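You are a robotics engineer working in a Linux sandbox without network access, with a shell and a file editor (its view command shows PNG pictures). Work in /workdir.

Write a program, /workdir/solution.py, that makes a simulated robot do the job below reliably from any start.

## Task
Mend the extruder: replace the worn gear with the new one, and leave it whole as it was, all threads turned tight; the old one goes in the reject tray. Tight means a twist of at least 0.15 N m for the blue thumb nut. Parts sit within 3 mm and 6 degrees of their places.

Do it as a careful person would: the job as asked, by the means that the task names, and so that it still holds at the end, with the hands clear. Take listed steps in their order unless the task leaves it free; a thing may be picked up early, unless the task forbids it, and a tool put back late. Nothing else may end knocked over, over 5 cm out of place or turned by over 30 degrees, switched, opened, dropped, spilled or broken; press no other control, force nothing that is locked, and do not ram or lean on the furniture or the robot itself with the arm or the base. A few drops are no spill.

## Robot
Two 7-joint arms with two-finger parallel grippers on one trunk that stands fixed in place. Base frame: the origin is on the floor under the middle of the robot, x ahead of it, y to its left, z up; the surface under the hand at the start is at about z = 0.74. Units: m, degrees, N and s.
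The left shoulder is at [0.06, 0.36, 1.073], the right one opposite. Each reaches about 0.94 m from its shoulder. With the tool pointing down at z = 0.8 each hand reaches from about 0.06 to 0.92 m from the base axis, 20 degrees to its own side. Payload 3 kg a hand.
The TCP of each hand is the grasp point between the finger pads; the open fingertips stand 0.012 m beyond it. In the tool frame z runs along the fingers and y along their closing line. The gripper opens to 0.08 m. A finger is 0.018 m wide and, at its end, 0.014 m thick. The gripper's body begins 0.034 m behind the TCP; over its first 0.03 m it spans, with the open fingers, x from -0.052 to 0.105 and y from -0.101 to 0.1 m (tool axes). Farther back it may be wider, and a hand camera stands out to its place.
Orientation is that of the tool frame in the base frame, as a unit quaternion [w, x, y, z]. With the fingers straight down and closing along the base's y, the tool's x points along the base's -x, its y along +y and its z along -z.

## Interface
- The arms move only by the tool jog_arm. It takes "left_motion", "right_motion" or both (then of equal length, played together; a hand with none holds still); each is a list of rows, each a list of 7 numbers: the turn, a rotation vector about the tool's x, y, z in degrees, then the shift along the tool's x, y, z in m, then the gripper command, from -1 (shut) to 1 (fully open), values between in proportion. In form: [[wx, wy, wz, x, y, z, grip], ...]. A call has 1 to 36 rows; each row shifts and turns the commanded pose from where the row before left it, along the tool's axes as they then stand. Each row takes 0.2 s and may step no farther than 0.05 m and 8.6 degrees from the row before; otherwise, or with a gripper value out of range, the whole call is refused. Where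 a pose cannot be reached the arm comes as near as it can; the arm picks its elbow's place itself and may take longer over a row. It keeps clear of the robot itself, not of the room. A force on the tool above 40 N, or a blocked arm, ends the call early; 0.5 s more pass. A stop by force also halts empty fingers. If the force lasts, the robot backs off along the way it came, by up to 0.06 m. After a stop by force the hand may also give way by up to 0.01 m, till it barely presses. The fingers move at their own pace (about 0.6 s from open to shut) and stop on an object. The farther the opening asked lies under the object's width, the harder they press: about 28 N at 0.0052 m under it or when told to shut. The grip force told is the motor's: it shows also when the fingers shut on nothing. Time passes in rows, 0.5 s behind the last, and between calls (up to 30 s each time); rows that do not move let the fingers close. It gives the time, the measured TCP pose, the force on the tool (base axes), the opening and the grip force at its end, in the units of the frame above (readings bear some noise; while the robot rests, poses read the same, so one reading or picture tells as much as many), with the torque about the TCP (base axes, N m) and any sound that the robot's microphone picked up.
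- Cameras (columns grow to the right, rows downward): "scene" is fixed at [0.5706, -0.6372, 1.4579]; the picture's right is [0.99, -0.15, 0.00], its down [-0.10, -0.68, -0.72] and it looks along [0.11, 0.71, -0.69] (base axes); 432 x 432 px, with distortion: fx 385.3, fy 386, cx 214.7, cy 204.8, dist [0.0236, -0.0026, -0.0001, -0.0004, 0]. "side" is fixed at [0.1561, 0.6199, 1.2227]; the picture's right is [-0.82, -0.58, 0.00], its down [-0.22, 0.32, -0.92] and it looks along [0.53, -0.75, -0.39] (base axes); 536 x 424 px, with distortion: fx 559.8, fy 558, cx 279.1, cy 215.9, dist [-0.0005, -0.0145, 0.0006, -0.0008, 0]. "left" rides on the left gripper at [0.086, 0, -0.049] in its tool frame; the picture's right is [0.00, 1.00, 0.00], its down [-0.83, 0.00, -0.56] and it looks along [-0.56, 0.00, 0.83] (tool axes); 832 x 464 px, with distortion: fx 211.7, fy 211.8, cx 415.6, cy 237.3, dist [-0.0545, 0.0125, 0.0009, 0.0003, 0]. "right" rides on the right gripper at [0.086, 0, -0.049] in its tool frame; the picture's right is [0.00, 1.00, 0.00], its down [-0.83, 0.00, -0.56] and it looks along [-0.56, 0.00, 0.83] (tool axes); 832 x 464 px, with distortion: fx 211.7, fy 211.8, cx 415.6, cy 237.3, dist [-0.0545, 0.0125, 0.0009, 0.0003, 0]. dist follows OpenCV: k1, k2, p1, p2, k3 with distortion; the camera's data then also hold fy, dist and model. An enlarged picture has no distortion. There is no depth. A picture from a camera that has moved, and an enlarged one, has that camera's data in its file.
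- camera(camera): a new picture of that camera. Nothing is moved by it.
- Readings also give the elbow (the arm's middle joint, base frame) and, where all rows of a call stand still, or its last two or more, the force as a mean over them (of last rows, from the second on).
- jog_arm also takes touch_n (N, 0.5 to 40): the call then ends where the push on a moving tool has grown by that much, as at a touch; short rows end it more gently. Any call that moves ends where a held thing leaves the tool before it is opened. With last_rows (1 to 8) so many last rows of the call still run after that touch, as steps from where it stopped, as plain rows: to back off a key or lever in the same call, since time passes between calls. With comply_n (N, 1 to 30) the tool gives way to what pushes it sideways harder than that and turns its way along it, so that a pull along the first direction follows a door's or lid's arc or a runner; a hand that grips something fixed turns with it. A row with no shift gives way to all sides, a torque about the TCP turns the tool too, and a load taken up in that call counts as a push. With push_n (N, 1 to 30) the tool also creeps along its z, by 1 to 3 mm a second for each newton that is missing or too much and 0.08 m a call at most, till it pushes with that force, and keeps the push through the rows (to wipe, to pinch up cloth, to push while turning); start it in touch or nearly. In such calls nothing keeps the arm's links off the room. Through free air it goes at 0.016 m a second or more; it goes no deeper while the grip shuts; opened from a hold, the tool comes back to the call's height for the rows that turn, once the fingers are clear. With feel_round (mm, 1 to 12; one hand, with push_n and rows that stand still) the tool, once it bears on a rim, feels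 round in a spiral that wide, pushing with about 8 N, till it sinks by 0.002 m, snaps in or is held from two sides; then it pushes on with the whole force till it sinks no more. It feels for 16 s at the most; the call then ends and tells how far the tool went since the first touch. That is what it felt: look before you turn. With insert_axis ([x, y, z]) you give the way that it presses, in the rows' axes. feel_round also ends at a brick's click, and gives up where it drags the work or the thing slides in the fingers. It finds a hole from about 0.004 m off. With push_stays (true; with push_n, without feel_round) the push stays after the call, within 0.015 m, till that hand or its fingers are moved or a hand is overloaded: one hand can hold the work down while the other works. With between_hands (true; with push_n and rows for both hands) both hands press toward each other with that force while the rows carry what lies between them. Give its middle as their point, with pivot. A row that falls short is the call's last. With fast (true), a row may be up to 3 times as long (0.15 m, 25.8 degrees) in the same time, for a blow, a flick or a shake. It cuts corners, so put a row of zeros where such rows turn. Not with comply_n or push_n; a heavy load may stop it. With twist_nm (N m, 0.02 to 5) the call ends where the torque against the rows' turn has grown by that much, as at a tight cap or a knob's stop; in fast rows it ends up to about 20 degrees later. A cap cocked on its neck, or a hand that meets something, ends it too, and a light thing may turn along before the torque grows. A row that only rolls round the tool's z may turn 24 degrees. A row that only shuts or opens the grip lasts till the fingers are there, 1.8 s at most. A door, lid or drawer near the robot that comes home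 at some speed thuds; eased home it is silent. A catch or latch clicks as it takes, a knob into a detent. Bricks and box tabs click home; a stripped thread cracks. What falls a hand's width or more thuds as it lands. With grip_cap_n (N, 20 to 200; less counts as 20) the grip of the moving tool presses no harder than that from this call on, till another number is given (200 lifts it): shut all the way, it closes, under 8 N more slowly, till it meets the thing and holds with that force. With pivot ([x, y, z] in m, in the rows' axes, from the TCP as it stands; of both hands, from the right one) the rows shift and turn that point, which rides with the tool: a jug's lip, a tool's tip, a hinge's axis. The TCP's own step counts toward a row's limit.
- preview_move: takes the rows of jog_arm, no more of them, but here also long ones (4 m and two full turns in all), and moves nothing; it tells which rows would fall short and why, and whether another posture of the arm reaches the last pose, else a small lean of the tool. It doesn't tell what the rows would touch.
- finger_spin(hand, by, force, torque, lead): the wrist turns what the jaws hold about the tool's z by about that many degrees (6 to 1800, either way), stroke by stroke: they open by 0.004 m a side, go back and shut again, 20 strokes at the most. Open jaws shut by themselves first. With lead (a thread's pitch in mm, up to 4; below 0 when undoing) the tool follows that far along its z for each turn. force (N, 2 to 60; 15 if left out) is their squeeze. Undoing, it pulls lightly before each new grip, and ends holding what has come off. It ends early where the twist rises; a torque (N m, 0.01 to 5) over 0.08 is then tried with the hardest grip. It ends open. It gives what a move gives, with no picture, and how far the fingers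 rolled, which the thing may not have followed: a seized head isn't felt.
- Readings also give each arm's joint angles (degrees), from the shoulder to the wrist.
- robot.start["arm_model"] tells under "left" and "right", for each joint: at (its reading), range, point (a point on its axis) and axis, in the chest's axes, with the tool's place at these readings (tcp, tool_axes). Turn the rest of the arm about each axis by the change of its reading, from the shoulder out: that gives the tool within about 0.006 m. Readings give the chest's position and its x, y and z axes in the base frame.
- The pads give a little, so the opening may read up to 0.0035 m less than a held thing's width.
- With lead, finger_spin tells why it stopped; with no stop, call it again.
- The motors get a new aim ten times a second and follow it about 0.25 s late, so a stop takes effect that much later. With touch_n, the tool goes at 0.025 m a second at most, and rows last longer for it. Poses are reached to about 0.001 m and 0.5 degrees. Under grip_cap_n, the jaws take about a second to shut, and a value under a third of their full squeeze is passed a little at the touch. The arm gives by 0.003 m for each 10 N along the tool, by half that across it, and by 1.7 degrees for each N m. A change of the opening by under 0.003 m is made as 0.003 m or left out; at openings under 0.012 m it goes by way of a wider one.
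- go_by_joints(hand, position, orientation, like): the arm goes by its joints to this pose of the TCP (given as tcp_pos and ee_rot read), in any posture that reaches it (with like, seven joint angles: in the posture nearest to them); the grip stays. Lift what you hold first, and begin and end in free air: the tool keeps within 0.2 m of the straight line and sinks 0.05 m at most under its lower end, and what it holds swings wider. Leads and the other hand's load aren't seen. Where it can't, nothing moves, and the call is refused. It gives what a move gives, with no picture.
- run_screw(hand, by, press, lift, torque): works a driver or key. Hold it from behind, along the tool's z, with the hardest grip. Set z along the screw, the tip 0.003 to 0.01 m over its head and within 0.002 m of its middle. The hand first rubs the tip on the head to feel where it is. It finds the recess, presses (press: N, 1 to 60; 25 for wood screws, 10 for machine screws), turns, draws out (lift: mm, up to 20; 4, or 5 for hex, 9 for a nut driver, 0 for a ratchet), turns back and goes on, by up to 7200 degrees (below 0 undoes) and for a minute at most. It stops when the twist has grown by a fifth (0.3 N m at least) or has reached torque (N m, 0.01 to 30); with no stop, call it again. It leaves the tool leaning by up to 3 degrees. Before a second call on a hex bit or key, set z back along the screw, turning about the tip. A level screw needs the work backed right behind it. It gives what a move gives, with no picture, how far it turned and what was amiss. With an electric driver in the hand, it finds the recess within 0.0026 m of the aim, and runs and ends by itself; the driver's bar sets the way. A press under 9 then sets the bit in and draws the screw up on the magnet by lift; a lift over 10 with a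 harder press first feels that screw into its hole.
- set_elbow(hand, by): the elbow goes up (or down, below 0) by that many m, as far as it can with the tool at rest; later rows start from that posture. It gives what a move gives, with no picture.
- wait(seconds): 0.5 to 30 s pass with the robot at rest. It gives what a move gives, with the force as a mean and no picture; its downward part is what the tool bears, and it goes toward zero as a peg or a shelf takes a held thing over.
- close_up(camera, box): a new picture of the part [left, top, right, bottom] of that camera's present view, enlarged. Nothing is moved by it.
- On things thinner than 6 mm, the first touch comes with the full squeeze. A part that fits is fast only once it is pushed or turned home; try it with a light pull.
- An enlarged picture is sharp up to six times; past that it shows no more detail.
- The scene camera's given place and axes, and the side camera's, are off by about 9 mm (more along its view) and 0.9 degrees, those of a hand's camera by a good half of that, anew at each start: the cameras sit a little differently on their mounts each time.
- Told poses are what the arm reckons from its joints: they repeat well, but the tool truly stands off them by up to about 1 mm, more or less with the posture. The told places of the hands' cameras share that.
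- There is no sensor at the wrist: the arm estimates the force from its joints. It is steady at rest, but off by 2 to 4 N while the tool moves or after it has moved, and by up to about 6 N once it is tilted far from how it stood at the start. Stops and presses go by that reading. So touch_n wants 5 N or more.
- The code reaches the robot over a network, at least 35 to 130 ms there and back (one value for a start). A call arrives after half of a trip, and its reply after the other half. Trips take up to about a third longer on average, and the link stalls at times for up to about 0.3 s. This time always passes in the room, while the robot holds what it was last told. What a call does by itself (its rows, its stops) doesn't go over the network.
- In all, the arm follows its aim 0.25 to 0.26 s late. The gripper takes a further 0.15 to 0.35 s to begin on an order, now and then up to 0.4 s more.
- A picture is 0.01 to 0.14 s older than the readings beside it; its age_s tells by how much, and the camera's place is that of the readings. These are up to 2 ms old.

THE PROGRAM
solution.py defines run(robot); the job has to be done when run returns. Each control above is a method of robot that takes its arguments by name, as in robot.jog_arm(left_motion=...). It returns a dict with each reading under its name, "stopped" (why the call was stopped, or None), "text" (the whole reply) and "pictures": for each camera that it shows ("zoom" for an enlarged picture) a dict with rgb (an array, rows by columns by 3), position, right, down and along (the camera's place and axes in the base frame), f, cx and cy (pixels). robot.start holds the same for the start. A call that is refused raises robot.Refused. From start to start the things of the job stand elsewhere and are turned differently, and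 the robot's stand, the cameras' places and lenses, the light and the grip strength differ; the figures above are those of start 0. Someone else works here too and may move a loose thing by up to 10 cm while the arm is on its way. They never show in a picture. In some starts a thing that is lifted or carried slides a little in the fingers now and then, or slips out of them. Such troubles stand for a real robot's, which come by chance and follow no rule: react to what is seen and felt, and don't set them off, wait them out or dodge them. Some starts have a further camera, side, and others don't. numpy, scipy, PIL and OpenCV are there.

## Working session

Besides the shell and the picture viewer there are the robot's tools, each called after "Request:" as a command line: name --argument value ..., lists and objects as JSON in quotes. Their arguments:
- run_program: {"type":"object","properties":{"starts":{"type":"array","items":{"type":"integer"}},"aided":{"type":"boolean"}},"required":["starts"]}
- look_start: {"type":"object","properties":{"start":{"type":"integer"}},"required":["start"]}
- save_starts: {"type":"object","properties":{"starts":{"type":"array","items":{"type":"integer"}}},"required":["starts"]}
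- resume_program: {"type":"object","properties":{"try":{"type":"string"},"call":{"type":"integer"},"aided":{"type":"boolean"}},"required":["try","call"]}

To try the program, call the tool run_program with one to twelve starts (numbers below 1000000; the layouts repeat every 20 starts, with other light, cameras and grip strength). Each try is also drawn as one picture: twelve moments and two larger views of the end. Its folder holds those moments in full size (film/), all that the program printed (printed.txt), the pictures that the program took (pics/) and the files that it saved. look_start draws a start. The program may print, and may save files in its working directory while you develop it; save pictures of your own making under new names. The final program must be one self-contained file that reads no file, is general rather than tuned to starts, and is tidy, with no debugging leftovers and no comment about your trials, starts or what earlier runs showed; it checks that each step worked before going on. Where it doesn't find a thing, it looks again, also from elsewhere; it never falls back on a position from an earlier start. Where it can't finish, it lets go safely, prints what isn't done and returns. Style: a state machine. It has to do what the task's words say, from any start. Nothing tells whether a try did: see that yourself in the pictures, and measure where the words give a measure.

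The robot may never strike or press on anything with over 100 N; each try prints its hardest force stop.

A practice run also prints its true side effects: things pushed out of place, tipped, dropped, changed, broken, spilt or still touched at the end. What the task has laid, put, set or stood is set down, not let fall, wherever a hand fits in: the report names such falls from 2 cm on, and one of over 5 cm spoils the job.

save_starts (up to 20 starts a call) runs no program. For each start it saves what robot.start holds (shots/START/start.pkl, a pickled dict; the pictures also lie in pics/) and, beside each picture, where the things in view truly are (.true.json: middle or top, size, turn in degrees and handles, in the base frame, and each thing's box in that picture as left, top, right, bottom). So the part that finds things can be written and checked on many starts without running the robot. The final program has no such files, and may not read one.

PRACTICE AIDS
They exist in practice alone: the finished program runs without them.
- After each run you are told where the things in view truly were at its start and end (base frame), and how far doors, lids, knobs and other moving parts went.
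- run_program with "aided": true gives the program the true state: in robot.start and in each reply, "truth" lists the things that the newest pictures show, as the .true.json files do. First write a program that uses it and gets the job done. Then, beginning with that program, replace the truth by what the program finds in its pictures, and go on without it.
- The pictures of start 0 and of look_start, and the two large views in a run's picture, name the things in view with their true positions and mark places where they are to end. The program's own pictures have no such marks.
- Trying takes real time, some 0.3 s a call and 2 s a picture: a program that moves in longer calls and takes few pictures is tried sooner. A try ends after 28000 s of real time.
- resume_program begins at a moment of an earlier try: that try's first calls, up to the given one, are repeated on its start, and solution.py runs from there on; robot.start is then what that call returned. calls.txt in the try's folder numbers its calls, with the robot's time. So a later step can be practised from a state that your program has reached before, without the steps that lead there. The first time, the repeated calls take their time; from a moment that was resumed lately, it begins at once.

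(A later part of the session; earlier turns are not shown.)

```bash
cd /workdir && cat src/4_job.py
```

```text
# ---------------------------------------------------------------- the job

class State(Enum):
    SURVEY = auto()    # find the extruder, the board, the tray and the new gear
    NEXT = auto()      # choose the next move and the hand for it
    TAKE_OFF = auto()  # take a part off the extruder
    PICK_UP = auto()   # take up a loose part
    SEARCH = auto()    # look for a part that is not where it was
    PARK = auto()      # set the held part down on the board
    REJECT = auto()    # set the held part down in the tray
    FIT = auto()       # put the held part on its pin and make it fast
    RECOVER = auto()   # get clear after a mishap
    INSPECT = auto()   # look the finished work over
    LEAVE = auto()     # let go and take the hands away
    END = auto()


# Heights of the TCP over the board.
CARRYING, VIEWING, OVERVIEW, RESTING = 0.14, 0.155, 0.21, 0.35
HOVER = 0.045  # the hand stops this far over a grip to look

LEAD = 1 * MM / 360  # of the studs' thread, for each degree
STROKE = 240
STROKE_YAWS = (-190, 50)
TIGHT = 0.15
ATTEMPTS = 8
GOOD = 0.6  # the support from which an outline counts as seen


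class Job:
    def __init__(self, robot):
        self.robot = robot
        self.bench = bench = Bench()
        self.left = Hand(robot, 'left', (-200, 70), -90)
        self.right = Hand(robot, 'right', (-170, 100), 90)
        self.hand = self.left
        over_gear = bench.fitted[1:]
        self.moves = [(part, State.PARK) for part in reversed(over_gear)] + [(bench.worn_gear, State.REJECT)]
        self.moves += [(part, State.FIT) for part in [bench.new_gear] + over_gear]
        self.attempts = 0
        self.problem = None

    @property
    def part(self):
        return self.moves[0][0]

    @property
    def goal(self):
        return self.moves[0][1]

    def run(self):
        handlers = {state: getattr(self, state.name.lower()) for state in State if state is not State.END}
        state = State.SURVEY
        while state is not State.END:
            try:
                state = handlers[state]()
            except Mishap as mishap:
                print(f'{state.name}: {mishap}')
                self.problem, self.attempts = mishap, self.attempts + 1
                state = State.RECOVER if self.attempts < ATTEMPTS else State.LEAVE
            except GiveUp as reason:
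                self.problem, state = reason, State.LEAVE

    # ------------------------------------------------------------ states

    def survey(self):
        bench, hand = self.bench, self.left
        self.rest(self.right)
        for x, y in ((0.54, 0.05), (0.44, 0.05), (0.54, 0.25), (0.54, -0.1)):
            self.travel(upright((x, y, bench.level + RESTING), 0))
            view = hand.look()
            if self.recognise_extruder(view):
                break
        else:
            raise GiveUp('the extruder was not found')
        self.find_board(view)
        self.find_tray(view, bench.board.pose, 0.36)
        views = [self.look_down_on(bench.extruder.pose[:3, 3] + [x, y, 0]) for x, y in ((0, 0.18), (0, 0.28))]
        for view in views:
            if not bench.new_gear.known:
                self.spot(view, bench.new_gear)
        for view in views:
            bench.note_clutter(view)
        return State.NEXT

    def next(self):
        if not self.moves:
            return State.INSPECT
        hand = self.right if self.goal is State.REJECT else self.left
        if hand is not self.hand:
            self.rest(self.hand)
            self.hand = hand
        if not hand.calibrated and not self.calibrate():
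            raise Mishap(f'the {hand.side} camera does not show the extruder')
        if not self.part.known:
            return State.SEARCH
        return State.TAKE_OFF if self.part.carrier is self.bench.extruder else State.PICK_UP

    def take_off(self):
        part, hand = self.part, self.hand
        self.travel(self.station(), part.clear_opening)
        self.find_extruder()
        if not self.see_on_pin(part):
            part.lose()
            raise Mishap(f'the {part.name} is not on the extruder')
        hold = raised(self.aligned(part.pose, part), part.hold)
        self.travel(self.above(hold))
        self.close_on(part, hold)
        if part.fixing == 'thread':
            self.unscrew(part)
        elif part.fixing == 'push fit':
            self.pull_off(part)
        self.take(part)
        self.lift()
        return self.goal

    def pick_up(self):
        part, hand, bench = self.part, self.hand, self.bench
        for _ in range(3):
            hold = self.plan_grip(part)
            hover = raised(hold, HOVER)
            if apart(hand.pose, hover) > 0.015 or abs(wrap(heading(hand.pose) - heading(hover))) > 10:
                self.travel(self.above(hover), part.clear_opening)
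                hand.approach(hover)
            if not self.see_loose(part):
                part.lose()
                raise Mishap(f'the {part.name} is not where it was')
            hold = self.plan_grip(part)
            if apart(hand.pose, raised(hold, HOVER)) < 0.015 and abs(wrap(heading(hand.pose) - heading(hold))) < 10:
                break
        else:
            raise Mishap(f'the {part.name} does not stay put')
        self.close_on(part, hold)
        self.take(part)
        self.lift()
        return self.goal

    def search(self):
        part, bench = self.part, self.bench
        last = part.pose[:3, 3] if part.pose[2, 3] else bench.extruder.pose[:3, 3] + [0, 0.2, 0]
        self.travel(self.station(), Hand.WIDE_OPEN)
        self.find_extruder()
        if self.see_on_pin(part):
            return State.NEXT
        places = sorted(apply(bench.board.pose, grid(steps(0.3, 0.15), [0])), key=lambda p: np.linalg.norm(p - last))
        for turn in (0, 90, -90):
            for place in [last] + places:
                if self.spot(self.look_down_on(place, turn), part):
                    return State.NEXT
        raise GiveUp(f'the {part.name} was not found')

    def park(self):
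        part, hand, bench = self.hand.load, self.hand, self.bench
        self.check_grip(part)
        for _ in range(5):
            place = bench.parking_place(part, hand)
            if place is None:
                raise GiveUp(f'there is no bare place for the {part.name}')
            hold = place @ inverse(part.local)
            if part.round:
                self.travel(self.above(hold))
                hand.approach(raised(hold, HOVER))
            else:
                self.travel(pose((-0.085, 0, 0)) @ self.above(hold))
            bench.note_clutter(hand.look(apply(place, part.shape.corners), 0.045))
            if bench.fits_at(part, place, 0.003):
                break
        else:
            raise Mishap(f'the places for the {part.name} are taken')
        if not part.round:
            self.travel(self.above(hold))
        self.set_down(part, place)
        return self.finish_move() if self.goal is State.PARK else State.NEXT

    def reject(self):
        part, hand, bench = self.part, self.hand, self.bench
        self.check_grip(part)
        last = bench.tray.pose if bench.tray.known else pose((0, -0.2, 0)) @ bench.extruder.pose
        for offset in ((0, 0), (0, -0.08), (-0.08, 0), (0, 0.1)):
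            self.travel(upright(last[:3, 3] + [*offset, OVERVIEW], hand.home_yaw))
            if self.find_tray(hand.look(), last, 0.15):
                break
        else:
            raise GiveUp('the tray was not found')
        place = self.place_in_tray(part)
        self.travel(self.above(place @ inverse(part.local)))
        hand.approach(raised(place @ inverse(part.local), HOVER + 0.015))
        if not self.find_tray(hand.look(), bench.tray.pose, 0) or apart(self.place_in_tray(part), place) > 0.01:
            raise Mishap('the tray is not where it was')
        self.set_down(part, place)
        return self.finish_move()

    def fit(self):
        part, hand, bench = self.part, self.hand, self.bench
        over_pin = self.above(self.hold_on_pin(part, 0))
        self.travel(over_pin if part.round else pose((-0.06, 0, 0)) @ over_pin)
        self.find_extruder()
        self.check_grip(part)
        if tilt(part.local) > (3 if part.fixing == 'thread' else 6) or np.hypot(*part.local[:2, 3]) > 3 * MM \
                or not -4 * MM < part.local[2, 3] + part.hold < 1.2 * MM:
            print(f'FIT: the {part.name} sits badly in the fingers and is taken up anew')
            self.attempts += 1
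            return State.PARK if self.attempts < ATTEMPTS else State.LEAVE
        self.travel(self.above(self.hold_on_pin(part, 0)))
        start = self.hold_on_pin(part, part.entry + 3 * MM)
        hand.approach(start)
        hand.reach(start)
        if part.fixing == 'thread':
            self.screw_on(part)
        else:
            self.slide_on(part)
        if part.fixing == 'push fit':
            self.press_home(part)
        self.let_go(part, bench.extruder)
        self.travel(self.station())
        self.find_extruder()
        if not self.see_on_pin(part) or not self.is_seated(part):
            raise Mishap(f'the {part.name} is not in its place')
        return self.finish_move()

    def recover(self):
        hand = self.hand
        if hand.load:
            self.lift()
            return self.goal if self.attempts % 2 else State.PARK
        hand.grip(max(hand.asked, hand.opening + 0.012))
        self.rise(self.bench.level + VIEWING)
        self.robot.wait(seconds=1)
        return State.NEXT if self.bench.board.known else State.SURVEY

    def inspect(self):
        bench = self.bench
        self.travel(self.station(), Hand.WIDE_OPEN)
        self.find_extruder()
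        for part in (bench.cover, *bench.nuts, bench.wheel):
            if not self.see_on_pin(part) or not self.is_seated(part):
                raise GiveUp(f'the {part.name} is not in its place')
        self.problem = None
        return State.LEAVE

    def leave(self):
        for hand in (self.hand, self.left, self.right):
            self.hand = hand
            try:
                if hand.load:
                    self.put_away(hand.load)
                hand.grip(max(hand.asked, hand.opening + 0.012))
                self.rest(hand)
            except Mishap as mishap:
                print(f'LEAVE: {mishap}')
        if self.problem is None:
            print('Done: the new gear is in, the extruder is whole and the worn gear is in the reject tray.')
        else:
            left = ', '.join(f'{goal.name.lower()} the {part.name}' for part, goal in self.moves)
            print(f'Not done: {self.problem}. Still to do: {left or "mend that"}.')
        return State.END

    def finish_move(self):
        self.moves.pop(0)
        self.attempts = 0
        return State.NEXT

    # ------------------------------------------------------------ getting about

    def above(self, at):
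        """The same pose at the height for carrying."""
        return raised(at, self.bench.level + CARRYING - at[2, 3])

    def station(self, turn=0):
        """The pose over the shaft from which the hand sees the whole extruder."""
        at = self.bench.extruder.pose
        return upright(at[:3, 3] + [0, 0, VIEWING], wrap(heading(at), self.hand.home_yaw, 180) + turn)

    def aligned(self, at, part):
        """The upright pose that the part's outline shares with this one and that is nearest to its usual one."""
        usual = heading(self.station()) + heading(part.seat)
        return upright(at[:3, 3], wrap(heading(at), usual, part.period))

    def hold_on_pin(self, part, height):
        """The hand's pose that puts the held part this far over its seat."""
        seat = self.aligned(self.bench.extruder.pose @ part.seat, part)
        local = part.local if part.fixing != 'thread' else pose(part.local[:3, 3])
        return raised(seat, height) @ inverse(local)

    def rise(self, height):
        hand = self.hand
        if hand.position[2] < height - 3 * MM:
            hand.go(raised(hand.pose, height - hand.position[2]), 0.012)

    def travel(self, target, opening=None):
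        """Go to a high pose without passing under it or under the height for carrying."""
        hand = self.hand
        self.rise(min(target[2, 3], self.bench.level + CARRYING))
        if opening:
            hand.asked = opening
        hand.go(target)
        if apart(hand.pose, target) > 0.01:
            hand.reach(target, 3 * MM)

    def rest(self, hand):
        working, self.hand = self.hand, hand
        height = self.bench.level + RESTING
        self.rise(height - 0.1)
        self.travel(upright((0.45, -0.4 * np.sign(hand.home_yaw), height), heading(hand.pose)))
        self.hand = working

    def look_down_on(self, point, turn=0):
        """A wide picture from over a point, or from as near to that as the board's far edge allows."""
        at = upright((*point[:2], self.bench.level + OVERVIEW), self.hand.home_yaw)
        at = at @ upright((0, 0, 0), turn * np.sign(-self.hand.home_yaw)) @ pose((0.02, 0, 0))
        self.travel(pose((-self.bench.overhang(at), 0, 0)) @ at, Hand.WIDE_OPEN)
        return self.hand.look(apply(pose((*point[:2], self.bench.level)), grid([-0.11, 0.11], [-0.11, 0.11])), 0)

    # ------------------------------------------------------------ seeing

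    def recognise_extruder(self, view):
        """Look for the wheel, then for the rest of the extruder under it, and confirm that from close by."""
        bench = self.bench
        ahead = pose((*(view.hand_pose[:2, 3] + [0.08, 0]), bench.level + bench.wheel.seat[2, 3]))
        near = steps(6 * MM, 3 * MM)
        guesses = [search(view, bench.assembly_members(),
                          [upright((*wheel[:2, 3], bench.level), yaw) for yaw in range(-180, 0, 10)],
                          grid(near, near), 4 * MM)[0]
                   for _, wheel in search_around(view, WHEEL, [ahead], 0.3, 3 * MM)[:5]]
        score, guess = max(guesses, key=lambda item: item[0])
        if score < 0.5:
            return False
        bench.extruder.put(guess)
        bench.extruder.known = self.calibrate()
        return bench.extruder.known

    def calibrate(self):
        """Find the camera's true place on the hand from the fingers and from the extruder seen from three sides."""
        hand, bench = self.hand, self.bench
        members = bench.assembly_members()
        self.travel(self.station(), Hand.WIDE_OPEN)
        own = hand.look(apply(hand.pose, hand_outline(0.08).points), 0.02)
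        around = steps(16 * MM, 2 * MM)
        _, fingers = search(own, [(own.fingers, np.eye(4))], [own.hand_pose], grid(around, around, around), 2 * MM)[0]
        hand.mount = inverse(fingers) @ own.camera
        views = [hand.look(bench.extruder.corners(), 0.025)]
        starts = [bench.extruder.pose @ upright((0, 0, z), yaw) for z in steps(0.015, 0.005) for yaw in steps(9, 3)]
        around = steps(0.021, 3 * MM)
        bench.extruder.put(search(views[0], members, starts, grid(around, around), 3 * MM)[0][1])
< truncated lines 347-355 >
...-120):
            if turn:
                self.travel(self.station(turn))
                views.append(hand.look(bench.extruder.corners()))
            x, supports = adjust(layout, [4 * MM] * 3 + [0.7] * 3 + [4 * MM] * 3 + [0, 0, 3], 3.5 * MM)
            hand.mount = nudged(hand.mount, x[:6])
            bench.extruder.put(nudged(bench.extruder.pose, x[6:]))
        hand.calibrated = min(supports[0], np.mean(supports[1:])) > GOOD
        return hand.calibrated

    def find_board(self, view):
        bench = self.bench
        around = steps(0.1, 4 * MM)
        starts = [bench.extruder.pose @ upright((0, 0, 0), yaw) for yaw in steps(9, 1.5)]
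        _, guess = search(view, [(BOARD, np.eye(4))], starts, grid(around, around), 4 * MM)[0]
        bench.board.put(refine([view], BOARD, guess, bench.placed(), [5 * MM, 5 * MM, 0, 0, 0, 2], 6 * MM)[0])

    def find_tray(self, view, near, radius):
        bench = self.bench
        starts = [upright((*near[:2, 3], bench.level), yaw) for yaw in range(0, 180, 12)]
        others = bench.placed(bench.tray, *[part for part in bench.parts if self.is_in_tray(part)])
        guesses = [at for _, at in search_around(view, TRAY, starts, radius, 5 * MM)
                   if EXTRUDER.distance(apply(inverse(bench.extruder.pose), at[None, :3, 3]))[0] > 0.03]
        fits = [refine([view], TRAY, at, others, [5 * MM, 5 * MM, 0, 0, 0, 10], 6 * MM) for at in guesses[:4]]
        at, support = max(fits, key=lambda item: item[1], default=(None, 0))
        if support > 0.45:
            bench.tray.put(at)
        return support > 0.45

    def find_extruder(self):
        """Bring the extruder's pose up to date: it stands loose on the board."""
        hand, bench = self.hand, self.bench
        extruder, others = bench.extruder, bench.placed(*bench.assembly())
        for shift, turn in ((0.005, 4), (0.03, 24), (0.12, 24)):
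            view = hand.look(extruder.corners(), shift)
            pitch = min(shift / 4, 4 * MM)
            starts = [extruder.pose @ upright((0, 0, 0), yaw) for yaw in steps(turn, 2 if turn < 10 else 4)]
            around = steps(shift, pitch)
            _, guess = search(view, bench.assembly_members(), starts, grid(around, around), pitch, others)[0]
            on_it = [(part.shape, guess @ part.local) for part in bench.assembly()[1:]]
            at, support = refine([view], EXTRUDER, guess, others + on_it, [2 * MM, 2 * MM, 0.3 * MM, 0, 0, 2])
            if support > GOOD:
                extruder.put(at)
                return
        raise Mishap('the extruder is not where it was')

    def see_on_pin(self, part):
        """Whether the part is on its pin, at whatever height; if so, note where."""
        bench = self.bench
        seat = bench.extruder.pose @ part.seat
        others = bench.placed(part)
        view = self.hand.look(np.concatenate([apply(raised(seat, z), part.shape.corners) for z in (0, part.entry)]), 0.005)
        heights = np.arange(-1 * MM, part.entry + 1 * MM, 1 * MM)
        guesses = search(view, [(part.shape, np.eye(4))], [raised(seat, z) for z in heights], np.zeros((1, 3)), 1.5 * MM, others)
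        spread = [0.4 * MM, 0.4 * MM, 2 * MM, 1, 1, 0 if part.round else 1]
        at, support = max((refine([view], part.shape, guess, others, spread, 1.5 * MM) for guess in (seat, guesses[0][1])),
                          key=lambda item: item[1])
        if support > GOOD:
            part.put(at, bench.extruder)
        return support > GOOD

    def is_seated(self, part):
        return apart(part.local, part.seat) < 1.8 * MM and tilt(part.local) < 3

    def is_in_tray(self, part):
        x, y, z = apply(inverse(self.bench.tray.pose), part.pose[:3, 3])
        return self.bench.tray.known and part.carrier is None and abs(x) < 0.045 and abs(y) < 0.035 and z < 0.02

    def see_loose(self, part):
        """Whether a loose part is still about where it was; if so, note where, and what is round it."""
        bench = self.bench
        view = self.hand.look(part.corners(), 0.022)
        others = bench.placed(part, *([bench.tray] if self.is_in_tray(part) else []))
        around = steps(0.012, 1.2 * MM)
        starts = [part.pose @ upright((0, 0, 0), yaw) for yaw in ([0] if part.round else steps(6, 2))]
        _, guess = search(view, [(part.shape, np.eye(4))], starts, grid(around, around), 1.2 * MM, others)[0]
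        at, support = refine([view], part.shape, guess, others, [2 * MM, 2 * MM, 0.3 * MM, 0, 0, 0 if part.round else 2])
        if support > GOOD:
            part.put(at)
            bench.note_clutter(view)
        return support > GOOD

    def spot(self, view, part):
        """Look for a loose part anywhere in a view, and confirm it in an enlarged one."""
        bench, hand = self.bench, self.hand
        yaws = [0] if part.round else range(0, 180, 6)
        starts = [upright((*view.hand_pose[:2, 3], bench.level + part.height / 2), hand.home_yaw + heading(part.seat) + yaw)
                  for yaw in yaws]
        others = bench.placed(part)
        guesses = [at for score, at in search_around(view, part.shape, starts, 0.15, 2 * MM)[:12]
                   if score > 0.35 and all(gap(part.shape, at, *other) > -3 * MM for other in others)]
        for guess in guesses[:3]:
            close = hand.look(apply(guess, part.shape.corners))
            at, support = refine([close], part.shape, guess, others, [3 * MM, 3 * MM, 1 * MM, 0, 0, 0 if part.round else 4])
            if support > GOOD:
                part.put(at)
                return True
        return False

    def check_grip(self, part):
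        """Measure how the part sits in the fingers."""
        hand = self.hand
        view = hand.look(part.corners(), 0.008)
        shifts = grid(steps(8 * MM, 1 * MM), [0], np.arange(-8, 4) * MM) @ hand.pose[:3, :3].T
        starts = [part.pose @ pose(turn=(0, angle, 0)) for angle in steps(18, 3)]
        _, guess = search(view, [(part.shape, np.eye(4))], starts, shifts, 1 * MM)[0]
        spread = [2 * MM, 0.3 * MM, 1.5 * MM, 0.7, 3, 0 if part.round else 1]
        (at, support), (slid, slid_support) = (refine([view], part.shape, g, [], spread, 1.5 * MM) for g in (part.pose, guess))
        if slid_support > support + 0.1:
            at, support = slid, slid_support
        if support < 0.45:
            raise Mishap(f'the {part.name} is not to be made out in the fingers')
        part.put(at, hand)

    # ------------------------------------------------------------ handling

    def plan_grip(self, part):
        """The way to hold a loose part that is nearest to the usual one and keeps the hand clear of other things."""
        hand, bench = self.hand, self.bench
        usual = self.aligned(part.pose, part)
        skipped = [part] + ([bench.tray] if self.is_in_tray(part) else [])
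        options = []
        for turn in np.arange(-180, 180, part.period):
            hold = raised(usual @ upright((0, 0, 0), turn), part.hold)
            if hand.can_turn_to(heading(hold)):
                room = bench.clearance(hold, part.clear_opening, *skipped)
                clutter = bench.cluttered[bench.under_fingers(hold, part.clear_opening, 0.002)].sum()
                cost = abs(turn) + 30 * min(clutter, 10) + 1e4 * max(0, bench.overhang(hold) - 0.025) + 4e4 * max(0, 0.005 - room)
                if room > 0:
                    options.append((cost, hold))
        if not options:
            raise GiveUp(f'the {part.name} lies where the hand does not fit')
        return min(options, key=lambda option: option[0])[1]

    def close_on(self, part, hold):
        hand = self.hand
        over = raised(hold, 0.02 + part.entry * (part.carrier is self.bench.extruder) * 0.5)
        hand.approach(over)
        hand.reach(over, 0.6 * MM)
        hand.approach(hold)
        hand.reach(hold, 0.5 * MM)
        hand.grip(0)
        if not -4 * MM < hand.opening - part.width < 2 * MM:
            raise Mishap(f'the fingers did not close on the {part.name}')

    def take(self, part):
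        """From now on the part rides with the hand."""
        hand = self.hand
        local = inverse(hand.pose) @ part.pose
        part.carrier, part.local = hand, pose((local[0, 3], 0, local[2, 3]))
        hand.load = part

    def lift(self):
        """Lift the held part to the height for carrying, without dragging along what it may hang on."""
        hand = self.hand
        if hand.position[2] < self.bench.level + CARRYING - 3 * MM and hand.feel(self.above(hand.pose), 9):
            part = hand.load
            self.let_go(part, None)
            part.lose()
            raise Mishap(f'the {part.name} is stuck')

    def let_go(self, part, carrier):
        hand = self.hand
        if hand.load:
            part.put(part.pose, carrier)
        hand.load = None
        hand.grip(part.clear_opening)

    def set_down(self, part, place):
        """Lower the part till it stands at the place, let go, and see that it stays there."""
        hand = self.hand
        hold = place @ inverse(part.local)
        hand.approach(raised(hold, 5 * MM))
        if not hand.feel(raised(hold, -8 * MM), 5, hand.CREEP) or hand.position[2] > hold[2, 3] + 3 * MM:
            raise Mishap(f'the {part.name} did not come to stand')
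        self.let_go(part, None)
        part.put(place)
        self.rise(hold[2, 3] + HOVER)
        if not self.see_loose(part):
            part.lose()
            raise Mishap(f'the {part.name} is not where it was set down')

    def place_in_tray(self, part):
        return upright(self.bench.tray.pose[:3, 3] + [0, 0, TRAY_FLOOR + part.height / 2], self.hand.home_yaw)

    def put_away(self, part):
        """Set the held part down on a bare place or, for want of one, on whatever is under it."""
        hand, bench = self.hand, self.bench
        place = bench.parking_place(part, hand)
        if place is not None:
            self.lift()
            self.travel(self.above(place))
        hand.feel(raised(hand.pose, TABLE - hand.position[2]), 6, hand.CREEP)
        self.let_go(part, None)

    def height_over_seat(self, part):
        return part.pose[2, 3] - (self.bench.extruder.pose @ part.seat)[2, 3]

    def comes_up(self, distance):
        """Pull lightly. Tells whether the hand follows; if it does not, ease off again."""
        hand = self.hand
        before = hand.position[2]
        hand.shift(distance)
        if hand.position[2] - before > 0.6 * distance:
            return True
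        hand.shift(-distance)
        return False

    def pull_off(self, part):
        hand = self.hand
        before = hand.position[2]
        hand.shift(0.014)
        if hand.position[2] - before < 0.011:
            raise Mishap(f'the {part.name} does not come off')
        part.put(raised(part.pose, hand.position[2] - before), self.bench.extruder)

    def regrip_nut(self, part, yaw):
        """Open, turn back to a yaw with the TCP over the nut, and shut again."""
        hand = self.hand
        hand.asked = part.width + 0.011
        rows = [hand.row()]
        target = raised(part.pose, part.hold)[:3, 3]
        turn = yaw - hand.unwound(heading(hand.pose))
        hand.play(rows + hand.rolling(hand.pose, turn if abs(turn) > 0.1 else 0.1))
        hand.reach(upright(target, yaw), 0.6 * MM)
        hand.grip(0)
        if abs(hand.opening - part.width) > 3.5 * MM:
            raise Mishap(f'the fingers did not close on the {part.name}')

    def unscrew(self, part):
        hand, bench = self.hand, self.bench
        first = wrap(heading(self.station()), STROKE_YAWS[0], 30)
        for _ in range(13):
            self.regrip_nut(part, first)
            hand.play(hand.rolling(hand.pose, STROKE, (0, 0, STROKE * LEAD)))
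            part.put(raised(part.pose, min(STROKE * LEAD, part.entry - self.height_over_seat(part))), bench.extruder)
            if self.height_over_seat(part) > part.entry - 2 * MM and self.comes_up(3 * MM):
                part.put(raised(part.pose, 3 * MM), bench.extruder)
                return
        raise Mishap(f'the {part.name} does not come off')

    def slide_on(self, part):
        """Lower the part over its pin, feeling round for the hole where it bears on the pin's top."""
        hand = self.hand
        depth = 6 * MM if part.fixing else 0  # a push fit begins to bind over its seat
        for _ in range(2):
            hand.feel(raised(hand.pose, depth + 4 * MM - self.height_over_seat(part)))
            if self.height_over_seat(part) < depth + 6 * MM:
                hand.feel(raised(hand.pose, -5 * MM - self.height_over_seat(part)), 6, hand.CREEP)
            if self.height_over_seat(part) < depth + 1.5 * MM:
                return
            down = -(hand.pose @ TOOL)[2, :3]
            hand.play([hand.row()] * 4, push_n=10, feel_round=4, insert_axis=[float(v) for v in down])
        raise Mishap(f'the {part.name} does not go on its pin')

    def press_home(self, part):
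        hand = self.hand
        snapped = False
        for _ in range(10):
            hand.shift(-2 * MM)
            snapped = snapped or hand.heard('snap')
            if hand.push > 30 or snapped and hand.push > 18:
                break
        for _ in range(10):
            if hand.push < 3:
                break
            hand.shift(2 * MM)
        hand.load = None
        part.put(self.bench.extruder.pose @ part.seat, self.bench.extruder)
        if self.comes_up(2.5 * MM):
            self.take(part)
            raise Mishap(f'the {part.name} does not hold')

    def screw_on(self, part):
        hand, bench = self.hand, self.bench
        if not hand.feel(raised(hand.pose, -10 * MM), 5, hand.CREEP) or self.height_over_seat(part) > part.entry + 1.5 * MM:
            raise Mishap(f'the {part.name} does not sit on its stud')
        first = wrap(heading(self.station()), STROKE_YAWS[1], 30)
        about = (*part.local[:2, 3], 0)
        hand.play(hand.rolling(hand.pose, first - hand.unwound(heading(hand.pose)), about=about))
        hand.play(hand.rolling(hand.pose, -STROKE, (0, 0, -STROKE * LEAD), about))
        height = self.height_over_seat(part)
        if self.comes_up(4.5 * MM):
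            raise Mishap(f'the thread of the {part.name} did not catch')
        hand.load = None
        part.put(raised(bench.extruder.pose @ part.seat, min(height, part.entry - STROKE * LEAD)), bench.extruder)
        for _ in range(10):
            self.regrip_nut(part, first)
            drop = min(STROKE * LEAD, self.height_over_seat(part))
            stopped = hand.play(hand.rolling(hand.pose, -STROKE, (0, 0, -drop)), twist_nm=0.35)
            part.put(raised(part.pose, -drop), bench.extruder)
            if stopped and self.height_over_seat(part) < 1.5 * MM:
                break
        else:
            raise Mishap(f'the {part.name} does not come tight')
        for _ in range(4):
            hand.play(hand.rolling(hand.pose, -6, pace=3))


def run(robot):
    Job(robot).run()
```

```bash
cd /workdir && cat src/9_debug.py; ls runs; ls runs/012_start1
```

```text
# ======== development recorder (not part of the final program)
import pickle as _pickle, sys as _sys, traceback as _tb
_LOG = []
_TXT = open('log.txt', 'w')


def _note(*a):
    _TXT.write(' '.join(str(x) for x in a) + '\n'); _TXT.flush()


class _Recorder:
    def __init__(s, robot):
        s._r, s.start, s.Refused, s.n, s.truth, s.t = robot, robot.start, robot.Refused, 0, robot.start.get('truth'), 0
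        _LOG.append(('start', {}, s._strip(robot.start)))

    def _strip(s, r):
        d = dict(r)
        d['pictures'] = {k: {kk: (cv2.imencode('.png', vv)[1] if kk == 'rgb' else vv) for kk, vv in v.items()} for k, v in r.get('pictures', {}).items()}
        return d

    def __getattr__(s, name):
        def call(**k):
            s.n += 1
            r = getattr(s._r, name)(**k)
            s.truth = r.get('truth', s.truth); s.t = r.get('time_s', s.t)
            _LOG.append((name, k, s._strip(r)))
            who = [f.name for f in _tb.extract_stack()[:-1] if f.name not in ('run', 'play', 'call', '<module>', 'wrapped')][-3:]
            h = 'left' if 'left_motion' in k or k.get('camera', k.get('hand')) == 'left' else 'right'
            if h + '_tcp_pos' in r:
                q = np.array(r[h + '_ee_rot']); m = np.eye(4); m[:3, :3] = Rotation.from_quat(np.roll(q, -1)).as_matrix()
                heard = [l for l in r['text'].split('\n') if l.startswith('heard') or 'short' in l]
                _note(f'#{s.n} {s.t:.0f}s', '/'.join(who), h[0], np.round(np.array(r[h + '_tcp_pos']) * 1e3, 1), 'y%.1f' % heading(m @ TOOL), 'j7', r[h + '_joint angles'][6],
                      'F', r[h + '_wrist_force'], 'Mz', r[h + '_moment'][2], 'op', r[h + '_opening'], (r['stopped'] or '')[-45:], *heard)
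            else:
                _note(f'#{s.n}', '/'.join(who), name, k.get('box'))
            return r
        return call


_TN = {'worn gear': 'worn gear', 'new gear': 'new gear', 'bearing': 'ball bearing', 'cover': 'extruder cover', 'thumb nut': 'blue thumb nut',
       'feed wheel': 'feed wheel', 'extruder': 'extruder body', 'tray': 'reject tray'}


def _err(job, thing):
    c = [t for t in job.robot.truth or [] if t['name'] == _TN[thing.name]]
    if not c or not thing.known:
        return f'{thing.name} at {np.round(thing.pose[:3, 3] * 1e3, 1)} known {thing.known} truth {[(t["centre"], t["tilt"]) for t in c]}'
    t = min(c, key=lambda t: np.linalg.norm(np.array(t['centre']) - thing.pose[:3, 3]))
    e = (thing.pose[:3, 3] - np.array(t['centre'])) * 1e3
    if thing.name in ('extruder', 'tray'):
        e[2] = (thing.pose[2, 3] - 0.748) * 1e3
    return f'{thing.name} err {np.round(e, 1)} yaw {heading(thing.pose):.1f}/{t["yaw"]} tilt {tilt(thing.pose):.1f}/{t["tilt"]} at {t["centre"]}'


def _wrap(name, show):
    inner = getattr(Job, name)
    def wrapped(self, *a, **k):
        if show is None:
            _note('==', name, self.moves[0][0].name if self.moves else '', 'attempts', self.attempts)
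        try:
            out = inner(self, *a, **k)
        except (Mishap, GiveUp) as e:
            _note('!!', name, type(e).__name__, e)
            raise
        if show:
            _note('  >', name, out, show(self, *a))
        return out
    setattr(Job, name, wrapped)


for _s in State:
    if _s not in (State.END, State.NEXT):
        _wrap(_s.name.lower(), None)
_wrap('find_extruder', lambda j, *a: _err(j, j.bench.extruder))
_wrap('calibrate', lambda j, *a: _err(j, j.bench.extruder) + f' mount {np.round(j.hand.mount[:3, 3] * 1e3, 1)}')
_wrap('find_tray', lambda j, *a: _err(j, j.bench.tray))
_wrap('see_on_pin', lambda j, p: _err(j, p) + f' seat {np.round((p.local[:3, 3] - p.seat[:3, 3]) * 1e3, 1)}')
_wrap('see_loose', lambda j, p: _err(j, p))
_wrap('spot', lambda j, v, p: _err(j, p))
_wrap('check_grip', lambda j, p: _err(j, p) + f' local {np.round(p.local[:3, 3] * 1e3 + [0, 0, p.hold * 1e3], 1)} {np.round(turn_of(p.local), 1)}')
_adjust = adjust


def adjust(*a):
    x, s = _adjust(*a)
    _note('     sup', np.round(s, 2).tolist())
    return x, s


def run(robot):
    rec = _Recorder(robot)
    try:
        Job(rec).run()
    except Exception:
        _note(_tb.format_exc()); print(_tb.format_exc()[-700:])
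    finally:
        _note('END', [(t['name'], t.get('centre'), t.get('yaw'), t.get('tilt')) for t in rec.truth or []])
        _pickle.dump(_LOG, open('calls.pkl', 'wb'))
002_start0
003_start0
004_start0
005_start0
006_start0
007_start0
008_start0
009_start0
009_start8
010_start0
010_start8
011_start1
011_start10
011_start11
011_start13
011_start17
011_start2
011_start3
011_start4
011_start5
011_start6
011_start7
011_start9
012_start1
calls.pkl
calls.txt
film
film.png
log.txt
pics
printed.txt
solution.py
```

```bash
cd /workdir && sed -n 345,358p src/4_job.py; grep -n "check_grip\|== \|take_off\|unscrew" runs/012_start1/log.txt | sed -n 1,60p | cut -c1-200
```

```text
        around = steps(0.021, 3 * MM)
        bench.extruder.put(search(views[0], members, starts, grid(around, around), 3 * MM)[0][1])

        def layout(x):
            mount, at = nudged(hand.mount, x[:6]), nudged(bench.extruder.pose, x[6:])
            placed = [(shape, at @ local) for shape, local in members]
            return [own.arrange(own.fingers, own.hand_pose, [], own.hand_pose @ mount)] + [
                view.arrange(*item, [p for p in placed if p is not item], view.hand_pose @ mount)
                for view in views for item in placed]

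        for turn in (0, -90, 90) if hand is self.left else (0, -60, -120):
            if turn:
                self.travel(self.station(turn))
                views.append(hand.look(bench.extruder.corners()))
1:== survey feed wheel attempts 0
29:== take_off feed wheel attempts 0
30:#16 32s take_off/travel/go l [585.   49.9 902.2] y-90.0 j7 -53.0 F [-0.4, 0.3, -1.5] Mz 0.24 op 0.044 
31:#17 take_off/find_extruder/look close_up [345, 118, 483, 303]
34:#18 take_off/see_on_pin/look close_up [345, 224, 484, 302]
38:#19 34s take_off/travel/go l [584.6  50.5 887.8] y-74.7 j7 -37.9 F [-1.6, -2.4, -0.9] Mz -0.01 op 0.044 
44:#25 41s take_off/close_on/grip l [585.4  50.1 854.7] y-74.8 j7 -37.2 F [-1.2, -2.6, -2.0] Mz 0.2 op 0.0284 
45:#26 43s take_off/pull_off/shift l [585.8  49.8 869.2] y-74.8 j7 -37.4 F [0.8, -1.0, -0.4] Mz 0.0 op 0.0284  heard: pop
46:#27 44s take_off/lift/feel l [585.7  49.6 887.4] y-74.8 j7 -37.9 F [-2.4, -2.1, -1.5] Mz 0.07 op 0.0284 
47:== park feed wheel attempts 0
48:#28 park/check_grip/look close_up [344, 276, 482, 367]
51:  > check_grip None feed wheel err [0.6 0.3 1. ] yaw -74.8/-90.0 tilt 0.4/0 at [0.585, 0.05, 0.88] local [-0.6  0.  -0.4] [0.  0.2 0. ]
62:== take_off thumb nut attempts 0
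64:#38 61s take_off/travel/go l [584.8  50.  903. ] y-89.9 j7 -52.7 F [-0.2, -2.2, -0.9] Mz 0.13 op 0.0385 
65:#39 take_off/find_extruder/look close_up [345, 118, 484, 302]
68:#40 take_off/see_on_pin/look close_up [345, 260, 484, 338]
72:#41 63s take_off/travel/go l [584.9   3.8 887.8] y-89.8 j7 -47.6 F [-0.2, -1.3, 0.0] Mz 0.26 op 0.0385 
81:#50 73s take_off/close_on/grip l [585.1   3.5 847.8] y-89.8 j7 -46.6 F [3.4, -1.5, -0.1] Mz 0.12 op 0.0231 
82:#51 75s take_off/unscrew/regrip_nut l [583.9   4.6 847.8] y179.7 j7 -128.0 F [-0.6, -0.4, -0.4] Mz 0.16 op 0.0352 
86:#55 79s unscrew/regrip_nut/grip l [584.3   4.  847.6] y-179.7 j7 -127.5 F [-0.2, 2.2, -0.9] Mz 0.21 op 0.0231 
87:#56 82s _run_code/take_off/unscrew l [585.4   4.7 848.5] y60.3 j7 88.9 F [5.1, -1.7, -1.2] Mz 0.26 op 0.0231 
88:#57 85s take_off/unscrew/regrip_nut l [584.    3.8 848.4] y179.5 j7 -127.8 F [1.0, -1.2, -0.1] Mz 0.24 op 0.0352 
92:#61 89s unscrew/regrip_nut/grip l [585.1   3.7 849. ] y179.9 j7 -127.8 F [0.1, -2.8, 0.2] Mz 0.11 op 0.0231 
93:#62 92s _run_code/take_off/unscrew l [584.5   3.4 849.4] y60.4 j7 89.0 F [-1.6, -3.0, -1.0] Mz 0.08 op 0.0231 
94:#63 95s take_off/unscrew/regrip_nut l [584.8   3.5 849.8] y179.7 j7 -128.1 F [0.2, -0.8, -1.5] Mz 0.26 op 0.0352 
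98:#67 99s unscrew/regrip_nut/grip l [584.2   3.8 849.3] y180.0 j7 -128.1 F [-0.5, -3.2, 0.0] Mz 0.39 op 0.0231 
99:#68 102s _run_code/take_off/unscrew l [585.    4.3 850.1] y60.0 j7 88.7 F [-1.9, -1.4, 0.5] Mz 0.21 op 0.0231 
100:#69 105s take_off/unscrew/regrip_nut l [584.9   5.  850.6] y179.7 j7 -128.4 F [0.4, -0.1, 0.6] Mz 0.18 op 0.0352 
104:#73 109s unscrew/regrip_nut/grip l [584.2   3.6 850.5] y179.8 j7 -128.2 F [0.0, 0.2, 1.5] Mz 0.29 op 0.0231 
105:#74 111s _run_code/take_off/unscrew l [585.    4.  851.2] y60.2 j7 89.2 F [0.0, 0.0, 0.9] Mz 0.12 op 0.0231 
106:#75 115s take_off/unscrew/regrip_nut l [584.    3.6 851.5] y179.1 j7 -128.7 F [0.4, 0.4, 0.1] Mz 0.18 op 0.0352 
110:#79 118s unscrew/regrip_nut/grip l [584.5   3.6 850.6] y179.9 j7 -128.4 F [-0.5, -3.3, 0.6] Mz 0.17 op 0.0231 
111:#80 121s _run_code/take_off/unscrew l [584.8   3.4 851.1] y60.5 j7 89.1 F [-1.0, -4.3, -0.8] Mz 0.13 op 0.0231 
112:#81 125s take_off/unscrew/regrip_nut l [584.7   4.  852.2] y178.7 j7 -128.6 F [-1.4, -1.1, 0.7] Mz 0.32 op 0.0352 
116:#85 129s unscrew/regrip_nut/grip l [584.3   3.4 850.8] y179.8 j7 -127.5 F [0.3, -1.9, -1.0] Mz 0.19 op 0.0231 
117:#86 132s _run_code/take_off/unscrew l [584.4   3.2 851.8] y60.0 j7 89.6 F [1.1, -1.7, -1.6] Mz 0.0 op 0.0231 
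118:#87 135s take_off/unscrew/regrip_nut l [584.    3.6 852.1] y179.7 j7 -126.9 F [-1.1, -0.8, 0.2] Mz 0.01 op 0.035 
122:#91 139s unscrew/regrip_nut/grip l [584.6   3.5 851.4] y-179.5 j7 -126.6 F [-0.6, -1.1, -1.1] Mz 0.19 op 0.0231 
123:#92 142s _run_code/take_off/unscrew l [584.5   3.4 852.3] y60.3 j7 90.0 F [-0.7, -0.7, -0.1] Mz 0.14 op 0.0231 
124:#93 142s unscrew/comes_up/shift l [583.5   3.3 852.5] y60.3 j7 89.9 F [0.9, -4.8, -5.6] Mz 0.01 op 0.0231 
125:#94 143s unscrew/comes_up/shift l [583.5   3.2 852.3] y60.3 j7 90.0 F [-0.2, -4.2, -0.1] Mz 0.02 op 0.0231 
126:#95 147s take_off/unscrew/regrip_nut l [583.9   4.1 852.5] y179.8 j7 -126.7 F [-0.2, -0.3, -2.0] Mz 0.21 op 0.0352 
129:#98 150s unscrew/regrip_nut/grip l [584.    3.  852.8] y179.9 j7 -126.7 F [-0.7, -3.8, -1.0] Mz 0.14 op 0.0231 
130:#99 152s _run_code/take_off/unscrew l [583.6   2.1 854.3] y60.3 j7 90.7 F [-2.3, -4.7, -0.3] Mz 0.34 op 0.0231 
131:#100 153s unscrew/comes_up/shift l [584.3   4.9 857.1] y60.0 j7 90.4 F [0.3, -2.1, -1.0] Mz 0.1 op 0.0231 
132:#101 155s take_off/lift/feel l [583.9   4.5 887.5] y60.0 j7 90.8 F [0.2, -3.0, 0.1] Mz 0.09 op 0.0231 
133:== park thumb nut attempts 0
134:#102 park/check_grip/look close_up [344, 277, 482, 359]
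137:  > check_grip None thumb nut err [ 2.7  4.2 -2.3] yaw 60.0/33.0 tilt 2.3/0 at [0.584, 0.005, 0.88] local [ 5.4 -0.  -2.3] [-0.  -2.2 -0. ]
148:== take_off thumb nut attempts 0
150:#112 175s take_off/travel/go l [585.4  49.5 903.4] y-89.5 j7 -53.3 F [-0.6, -1.8, -1.9] Mz 0.01 op 0.0381 
151:#113 take_off/find_extruder/look close_up [345, 119, 484, 302]
154:#114 take_off/see_on_pin/look close_up [343, 154, 482, 231]
158:#115 176s take_off/travel/go l [585.6  95.1 887.7] y-90.5 j7 -58.1 F [0.0, -2.3, 0.7] Mz 0.12 op 0.0381 
166:#123 185s take_off/close_on/grip l [585.1  94.  849. ] y-90.8 j7 -57.1 F [-0.9, -0.1, -0.5] Mz 0.14 op 0.0231 
167:#124 187s take_off/unscrew/regrip_nut l [584.9  94.5 849.1] y179.3 j7 -138.0 F [-0.5, 0.0, -2.6] Mz 0.21 op 0.035 
168:#125 189s unscrew/regrip_nut/grip l [585.1  95.1 849.4] y179.4 j7 -137.9 F [-0.9, 1.7, -1.1] Mz 0.27 op 0.0231 
169:#126 191s _run_code/take_off/unscrew l [585.2  95.  850.4] y59.6 j7 79.7 F [1.5, 4.1, -1.5] Mz 0.11 op 0.0231 
170:#127 195s take_off/unscrew/regrip_nut l [585.4  93.7 850.3] y178.7 j7 -138.6 F [-1.5, -2.1, -0.7] Mz 0.28 op 0.035 
174:#131 199s unscrew/regrip_nut/grip l [584.8  95.  849.4] y179.4 j7 -138.1 F [-0.7, 0.1, -1.2] Mz 0.25 op 0.0231 
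```

```bash
cd /workdir && cat t4.py | head -60; cat dev.py | head -60
```

```text
# offline checks of the vision on the recorded pictures
exec(open('src/1_geom.py').read())
import pickle,glob,time,sys
from dev import shots,RUNS,undist,tr,sheet
import geom_old
M0=pose((0.086,0,-0.049))@np.array([[0,-.827,-.5622,0],[1,0,0,0],[0,-.5622,.827,0],[0,0,0,1]])
M0[:3,:3]=Rotation.from_matrix(M0[:3,:3]).as_matrix()
cal=pickle.load(open('my/cal.pkl','rb'))
class FH:
    def __init__(s,d,C=np.eye(4)):
        s.pose=geom_old.View(d).told@inverse(M0)@TOOL; s.opening=d['opening']; s.mount=TOOL@M0@C
def view(d,C=np.eye(4)): return View(undist(d),FH(d,C))
def tp(t,z=None):
    c=list(t['centre'])
    if z is not None: c[2]=z
    return upright(c,t['yaw'])
SH={'new gear':NEW_GEAR,'worn gear':WORN_GEAR,'ball bearing':BEARING,'extruder cover':COVER,'feed wheel':WHEEL,'blue thumb nut':NUT}
GROUP=[(EXTRUDER,np.eye(4)),(COVER,pose((0,0,.082))),(WHEEL,pose((0,0,.1))),(NUT,pose((.046,0,.093))),(NUT,pose((-.046,0,.093)))]
if __name__=='__main__':
  for run in RUNS:
    d=shots(run)[0]; v=view(d); t0=time.time()
    E=tp(tr(d,'extruder body')[0],0.748)
    W=search_around(v,WHEEL,[pose((0.6,0.05,0.848))],0.27,0.003); t1=time.time()
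    G=[]
    for s,w in W[:4]:
        a=steps(0.006,0.003)
        G.append(search(v,GROUP,[upright(w[:3,3]-[0,0,.1],y) for y in range(-180,0,10)],grid(a,a),0.004)[0])
    print(run,[(round(s,2),round(g[0],2),round(apart(g[1],E)*1e3)) for (s,w),g in zip(W,G)],heading(G[0][1]).round(),round(t1-t0,1),round(time.time()-t1,1),end=' ')
    v=view(d,cal[run]); t0=time.time()
    T=search_around(v,TRAY,[upright((E[0,3],E[1,3],0.748),y) for y in range(0,180,15)],0.3,0.006)
    t=tp(tr(d,'reject tray')[0],0.748); p,s=refine([v],TRAY,T[0][1],[(s,E@l) for s,l in GROUP],[.005,.005,0,0,0,10],0.006)
    print('tray',round(T[0][0],2),round(s,2),round(apart(p,t)*1e3,1),wrap(heading(p)-heading(t),0,180).round(1),round(time.time()-t0,1),end=' ')
    a=steps(0.06,0.004); B=search(v,[(BOARD,np.eye(4))],[E@upright((0,0,0),y) for y in steps(6,1.5)],grid(a,a),0.004)[0]
    p,s=refine([v],BOARD,B[1],[],[.005,.005,0,0,0,2],0.006); print('board',round(B[0],2),round(s,2),round(apart(p,E)*1e3,1))
import sys,pickle,glob

from geom_old import *
from PIL import Image, ImageDraw
np.set_printoptions(precision=2,suppress=True,linewidth=200)
RUNS=['010_start0','010_start8']+['011_start%d'%i for i in (1,3,4,5,6,7,9,10,11,17,2,13)]
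def shots(run):
    return [pickle.load(open(f,'rb')) for f in sorted(glob.glob(f'/workdir/runs/{run}/shot*.pkl'))]
def undist(d):
    if 'dist' not in d: return d
    K=np.array([[d['f'],0,d['cx']],[0,d['fy'],d['cy']],[0,0,1]]); K2=K.copy(); K2[1,1]=d['f']
    e=dict(d); e['rgb']=cv2.undistort(d['rgb'],K,np.array(d['dist']),None,K2); del e['dist']; return e
def tr(d,name): return [t for t in d['truth'] if t['name']==name]
def overlay(view,items,crop=None,zoom=1,matches=True):
    img=(255*(view.rgb/255)**0.8).astype(np.uint8)
    img=cv2.resize(img,None,fx=zoom,fy=zoom,interpolation=cv2.INTER_CUBIC)
    for shape,seen,bl in items:
        m=Match(view,shape,seen,bl,0.001)
        px=view.pixels(apply(seen,m.points))
        ok=(abs(m.misses(seen))<0.5*MM+0.7*m.scale)&(m.clarity>0.5)
        for p,o in zip(px,ok):
            cv2.circle(img,tuple(np.round(((p+0.5)*zoom-0.5)*16).astype(int)),16,(0,255,0) if o else (255,0,255),-1,cv2.LINE_AA,4)
    if crop is not None:
        c=(np.array(crop)*zoom).astype(int); img=img[max(c[1],0):c[3],max(c[0],0):c[2]]
    return img[::-1,::-1]
def sheet(ims,out='/workdir/my/a.png',cols=2,tags=None):
    w=max(i.shape[1] for i in ims);h=max(i.shape[0] for i in ims)
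    W=Image.new('RGB',(w*cols,h*((len(ims)+cols-1)//cols)))
    for k,i in enumerate(ims):
        W.paste(Image.fromarray(np.ascontiguousarray(i)),(k%cols*w,k//cols*h))
        if tags: ImageDraw.Draw(W).text((k%cols*w+3,k//cols*h+3),str(tags[k]),fill=(255,255,0))
    W.save(out)
def toolpose(d):
    m=np.eye(4); m[:3,:3]=d['R']; m[:3,3]=d['tcp']; return m
```

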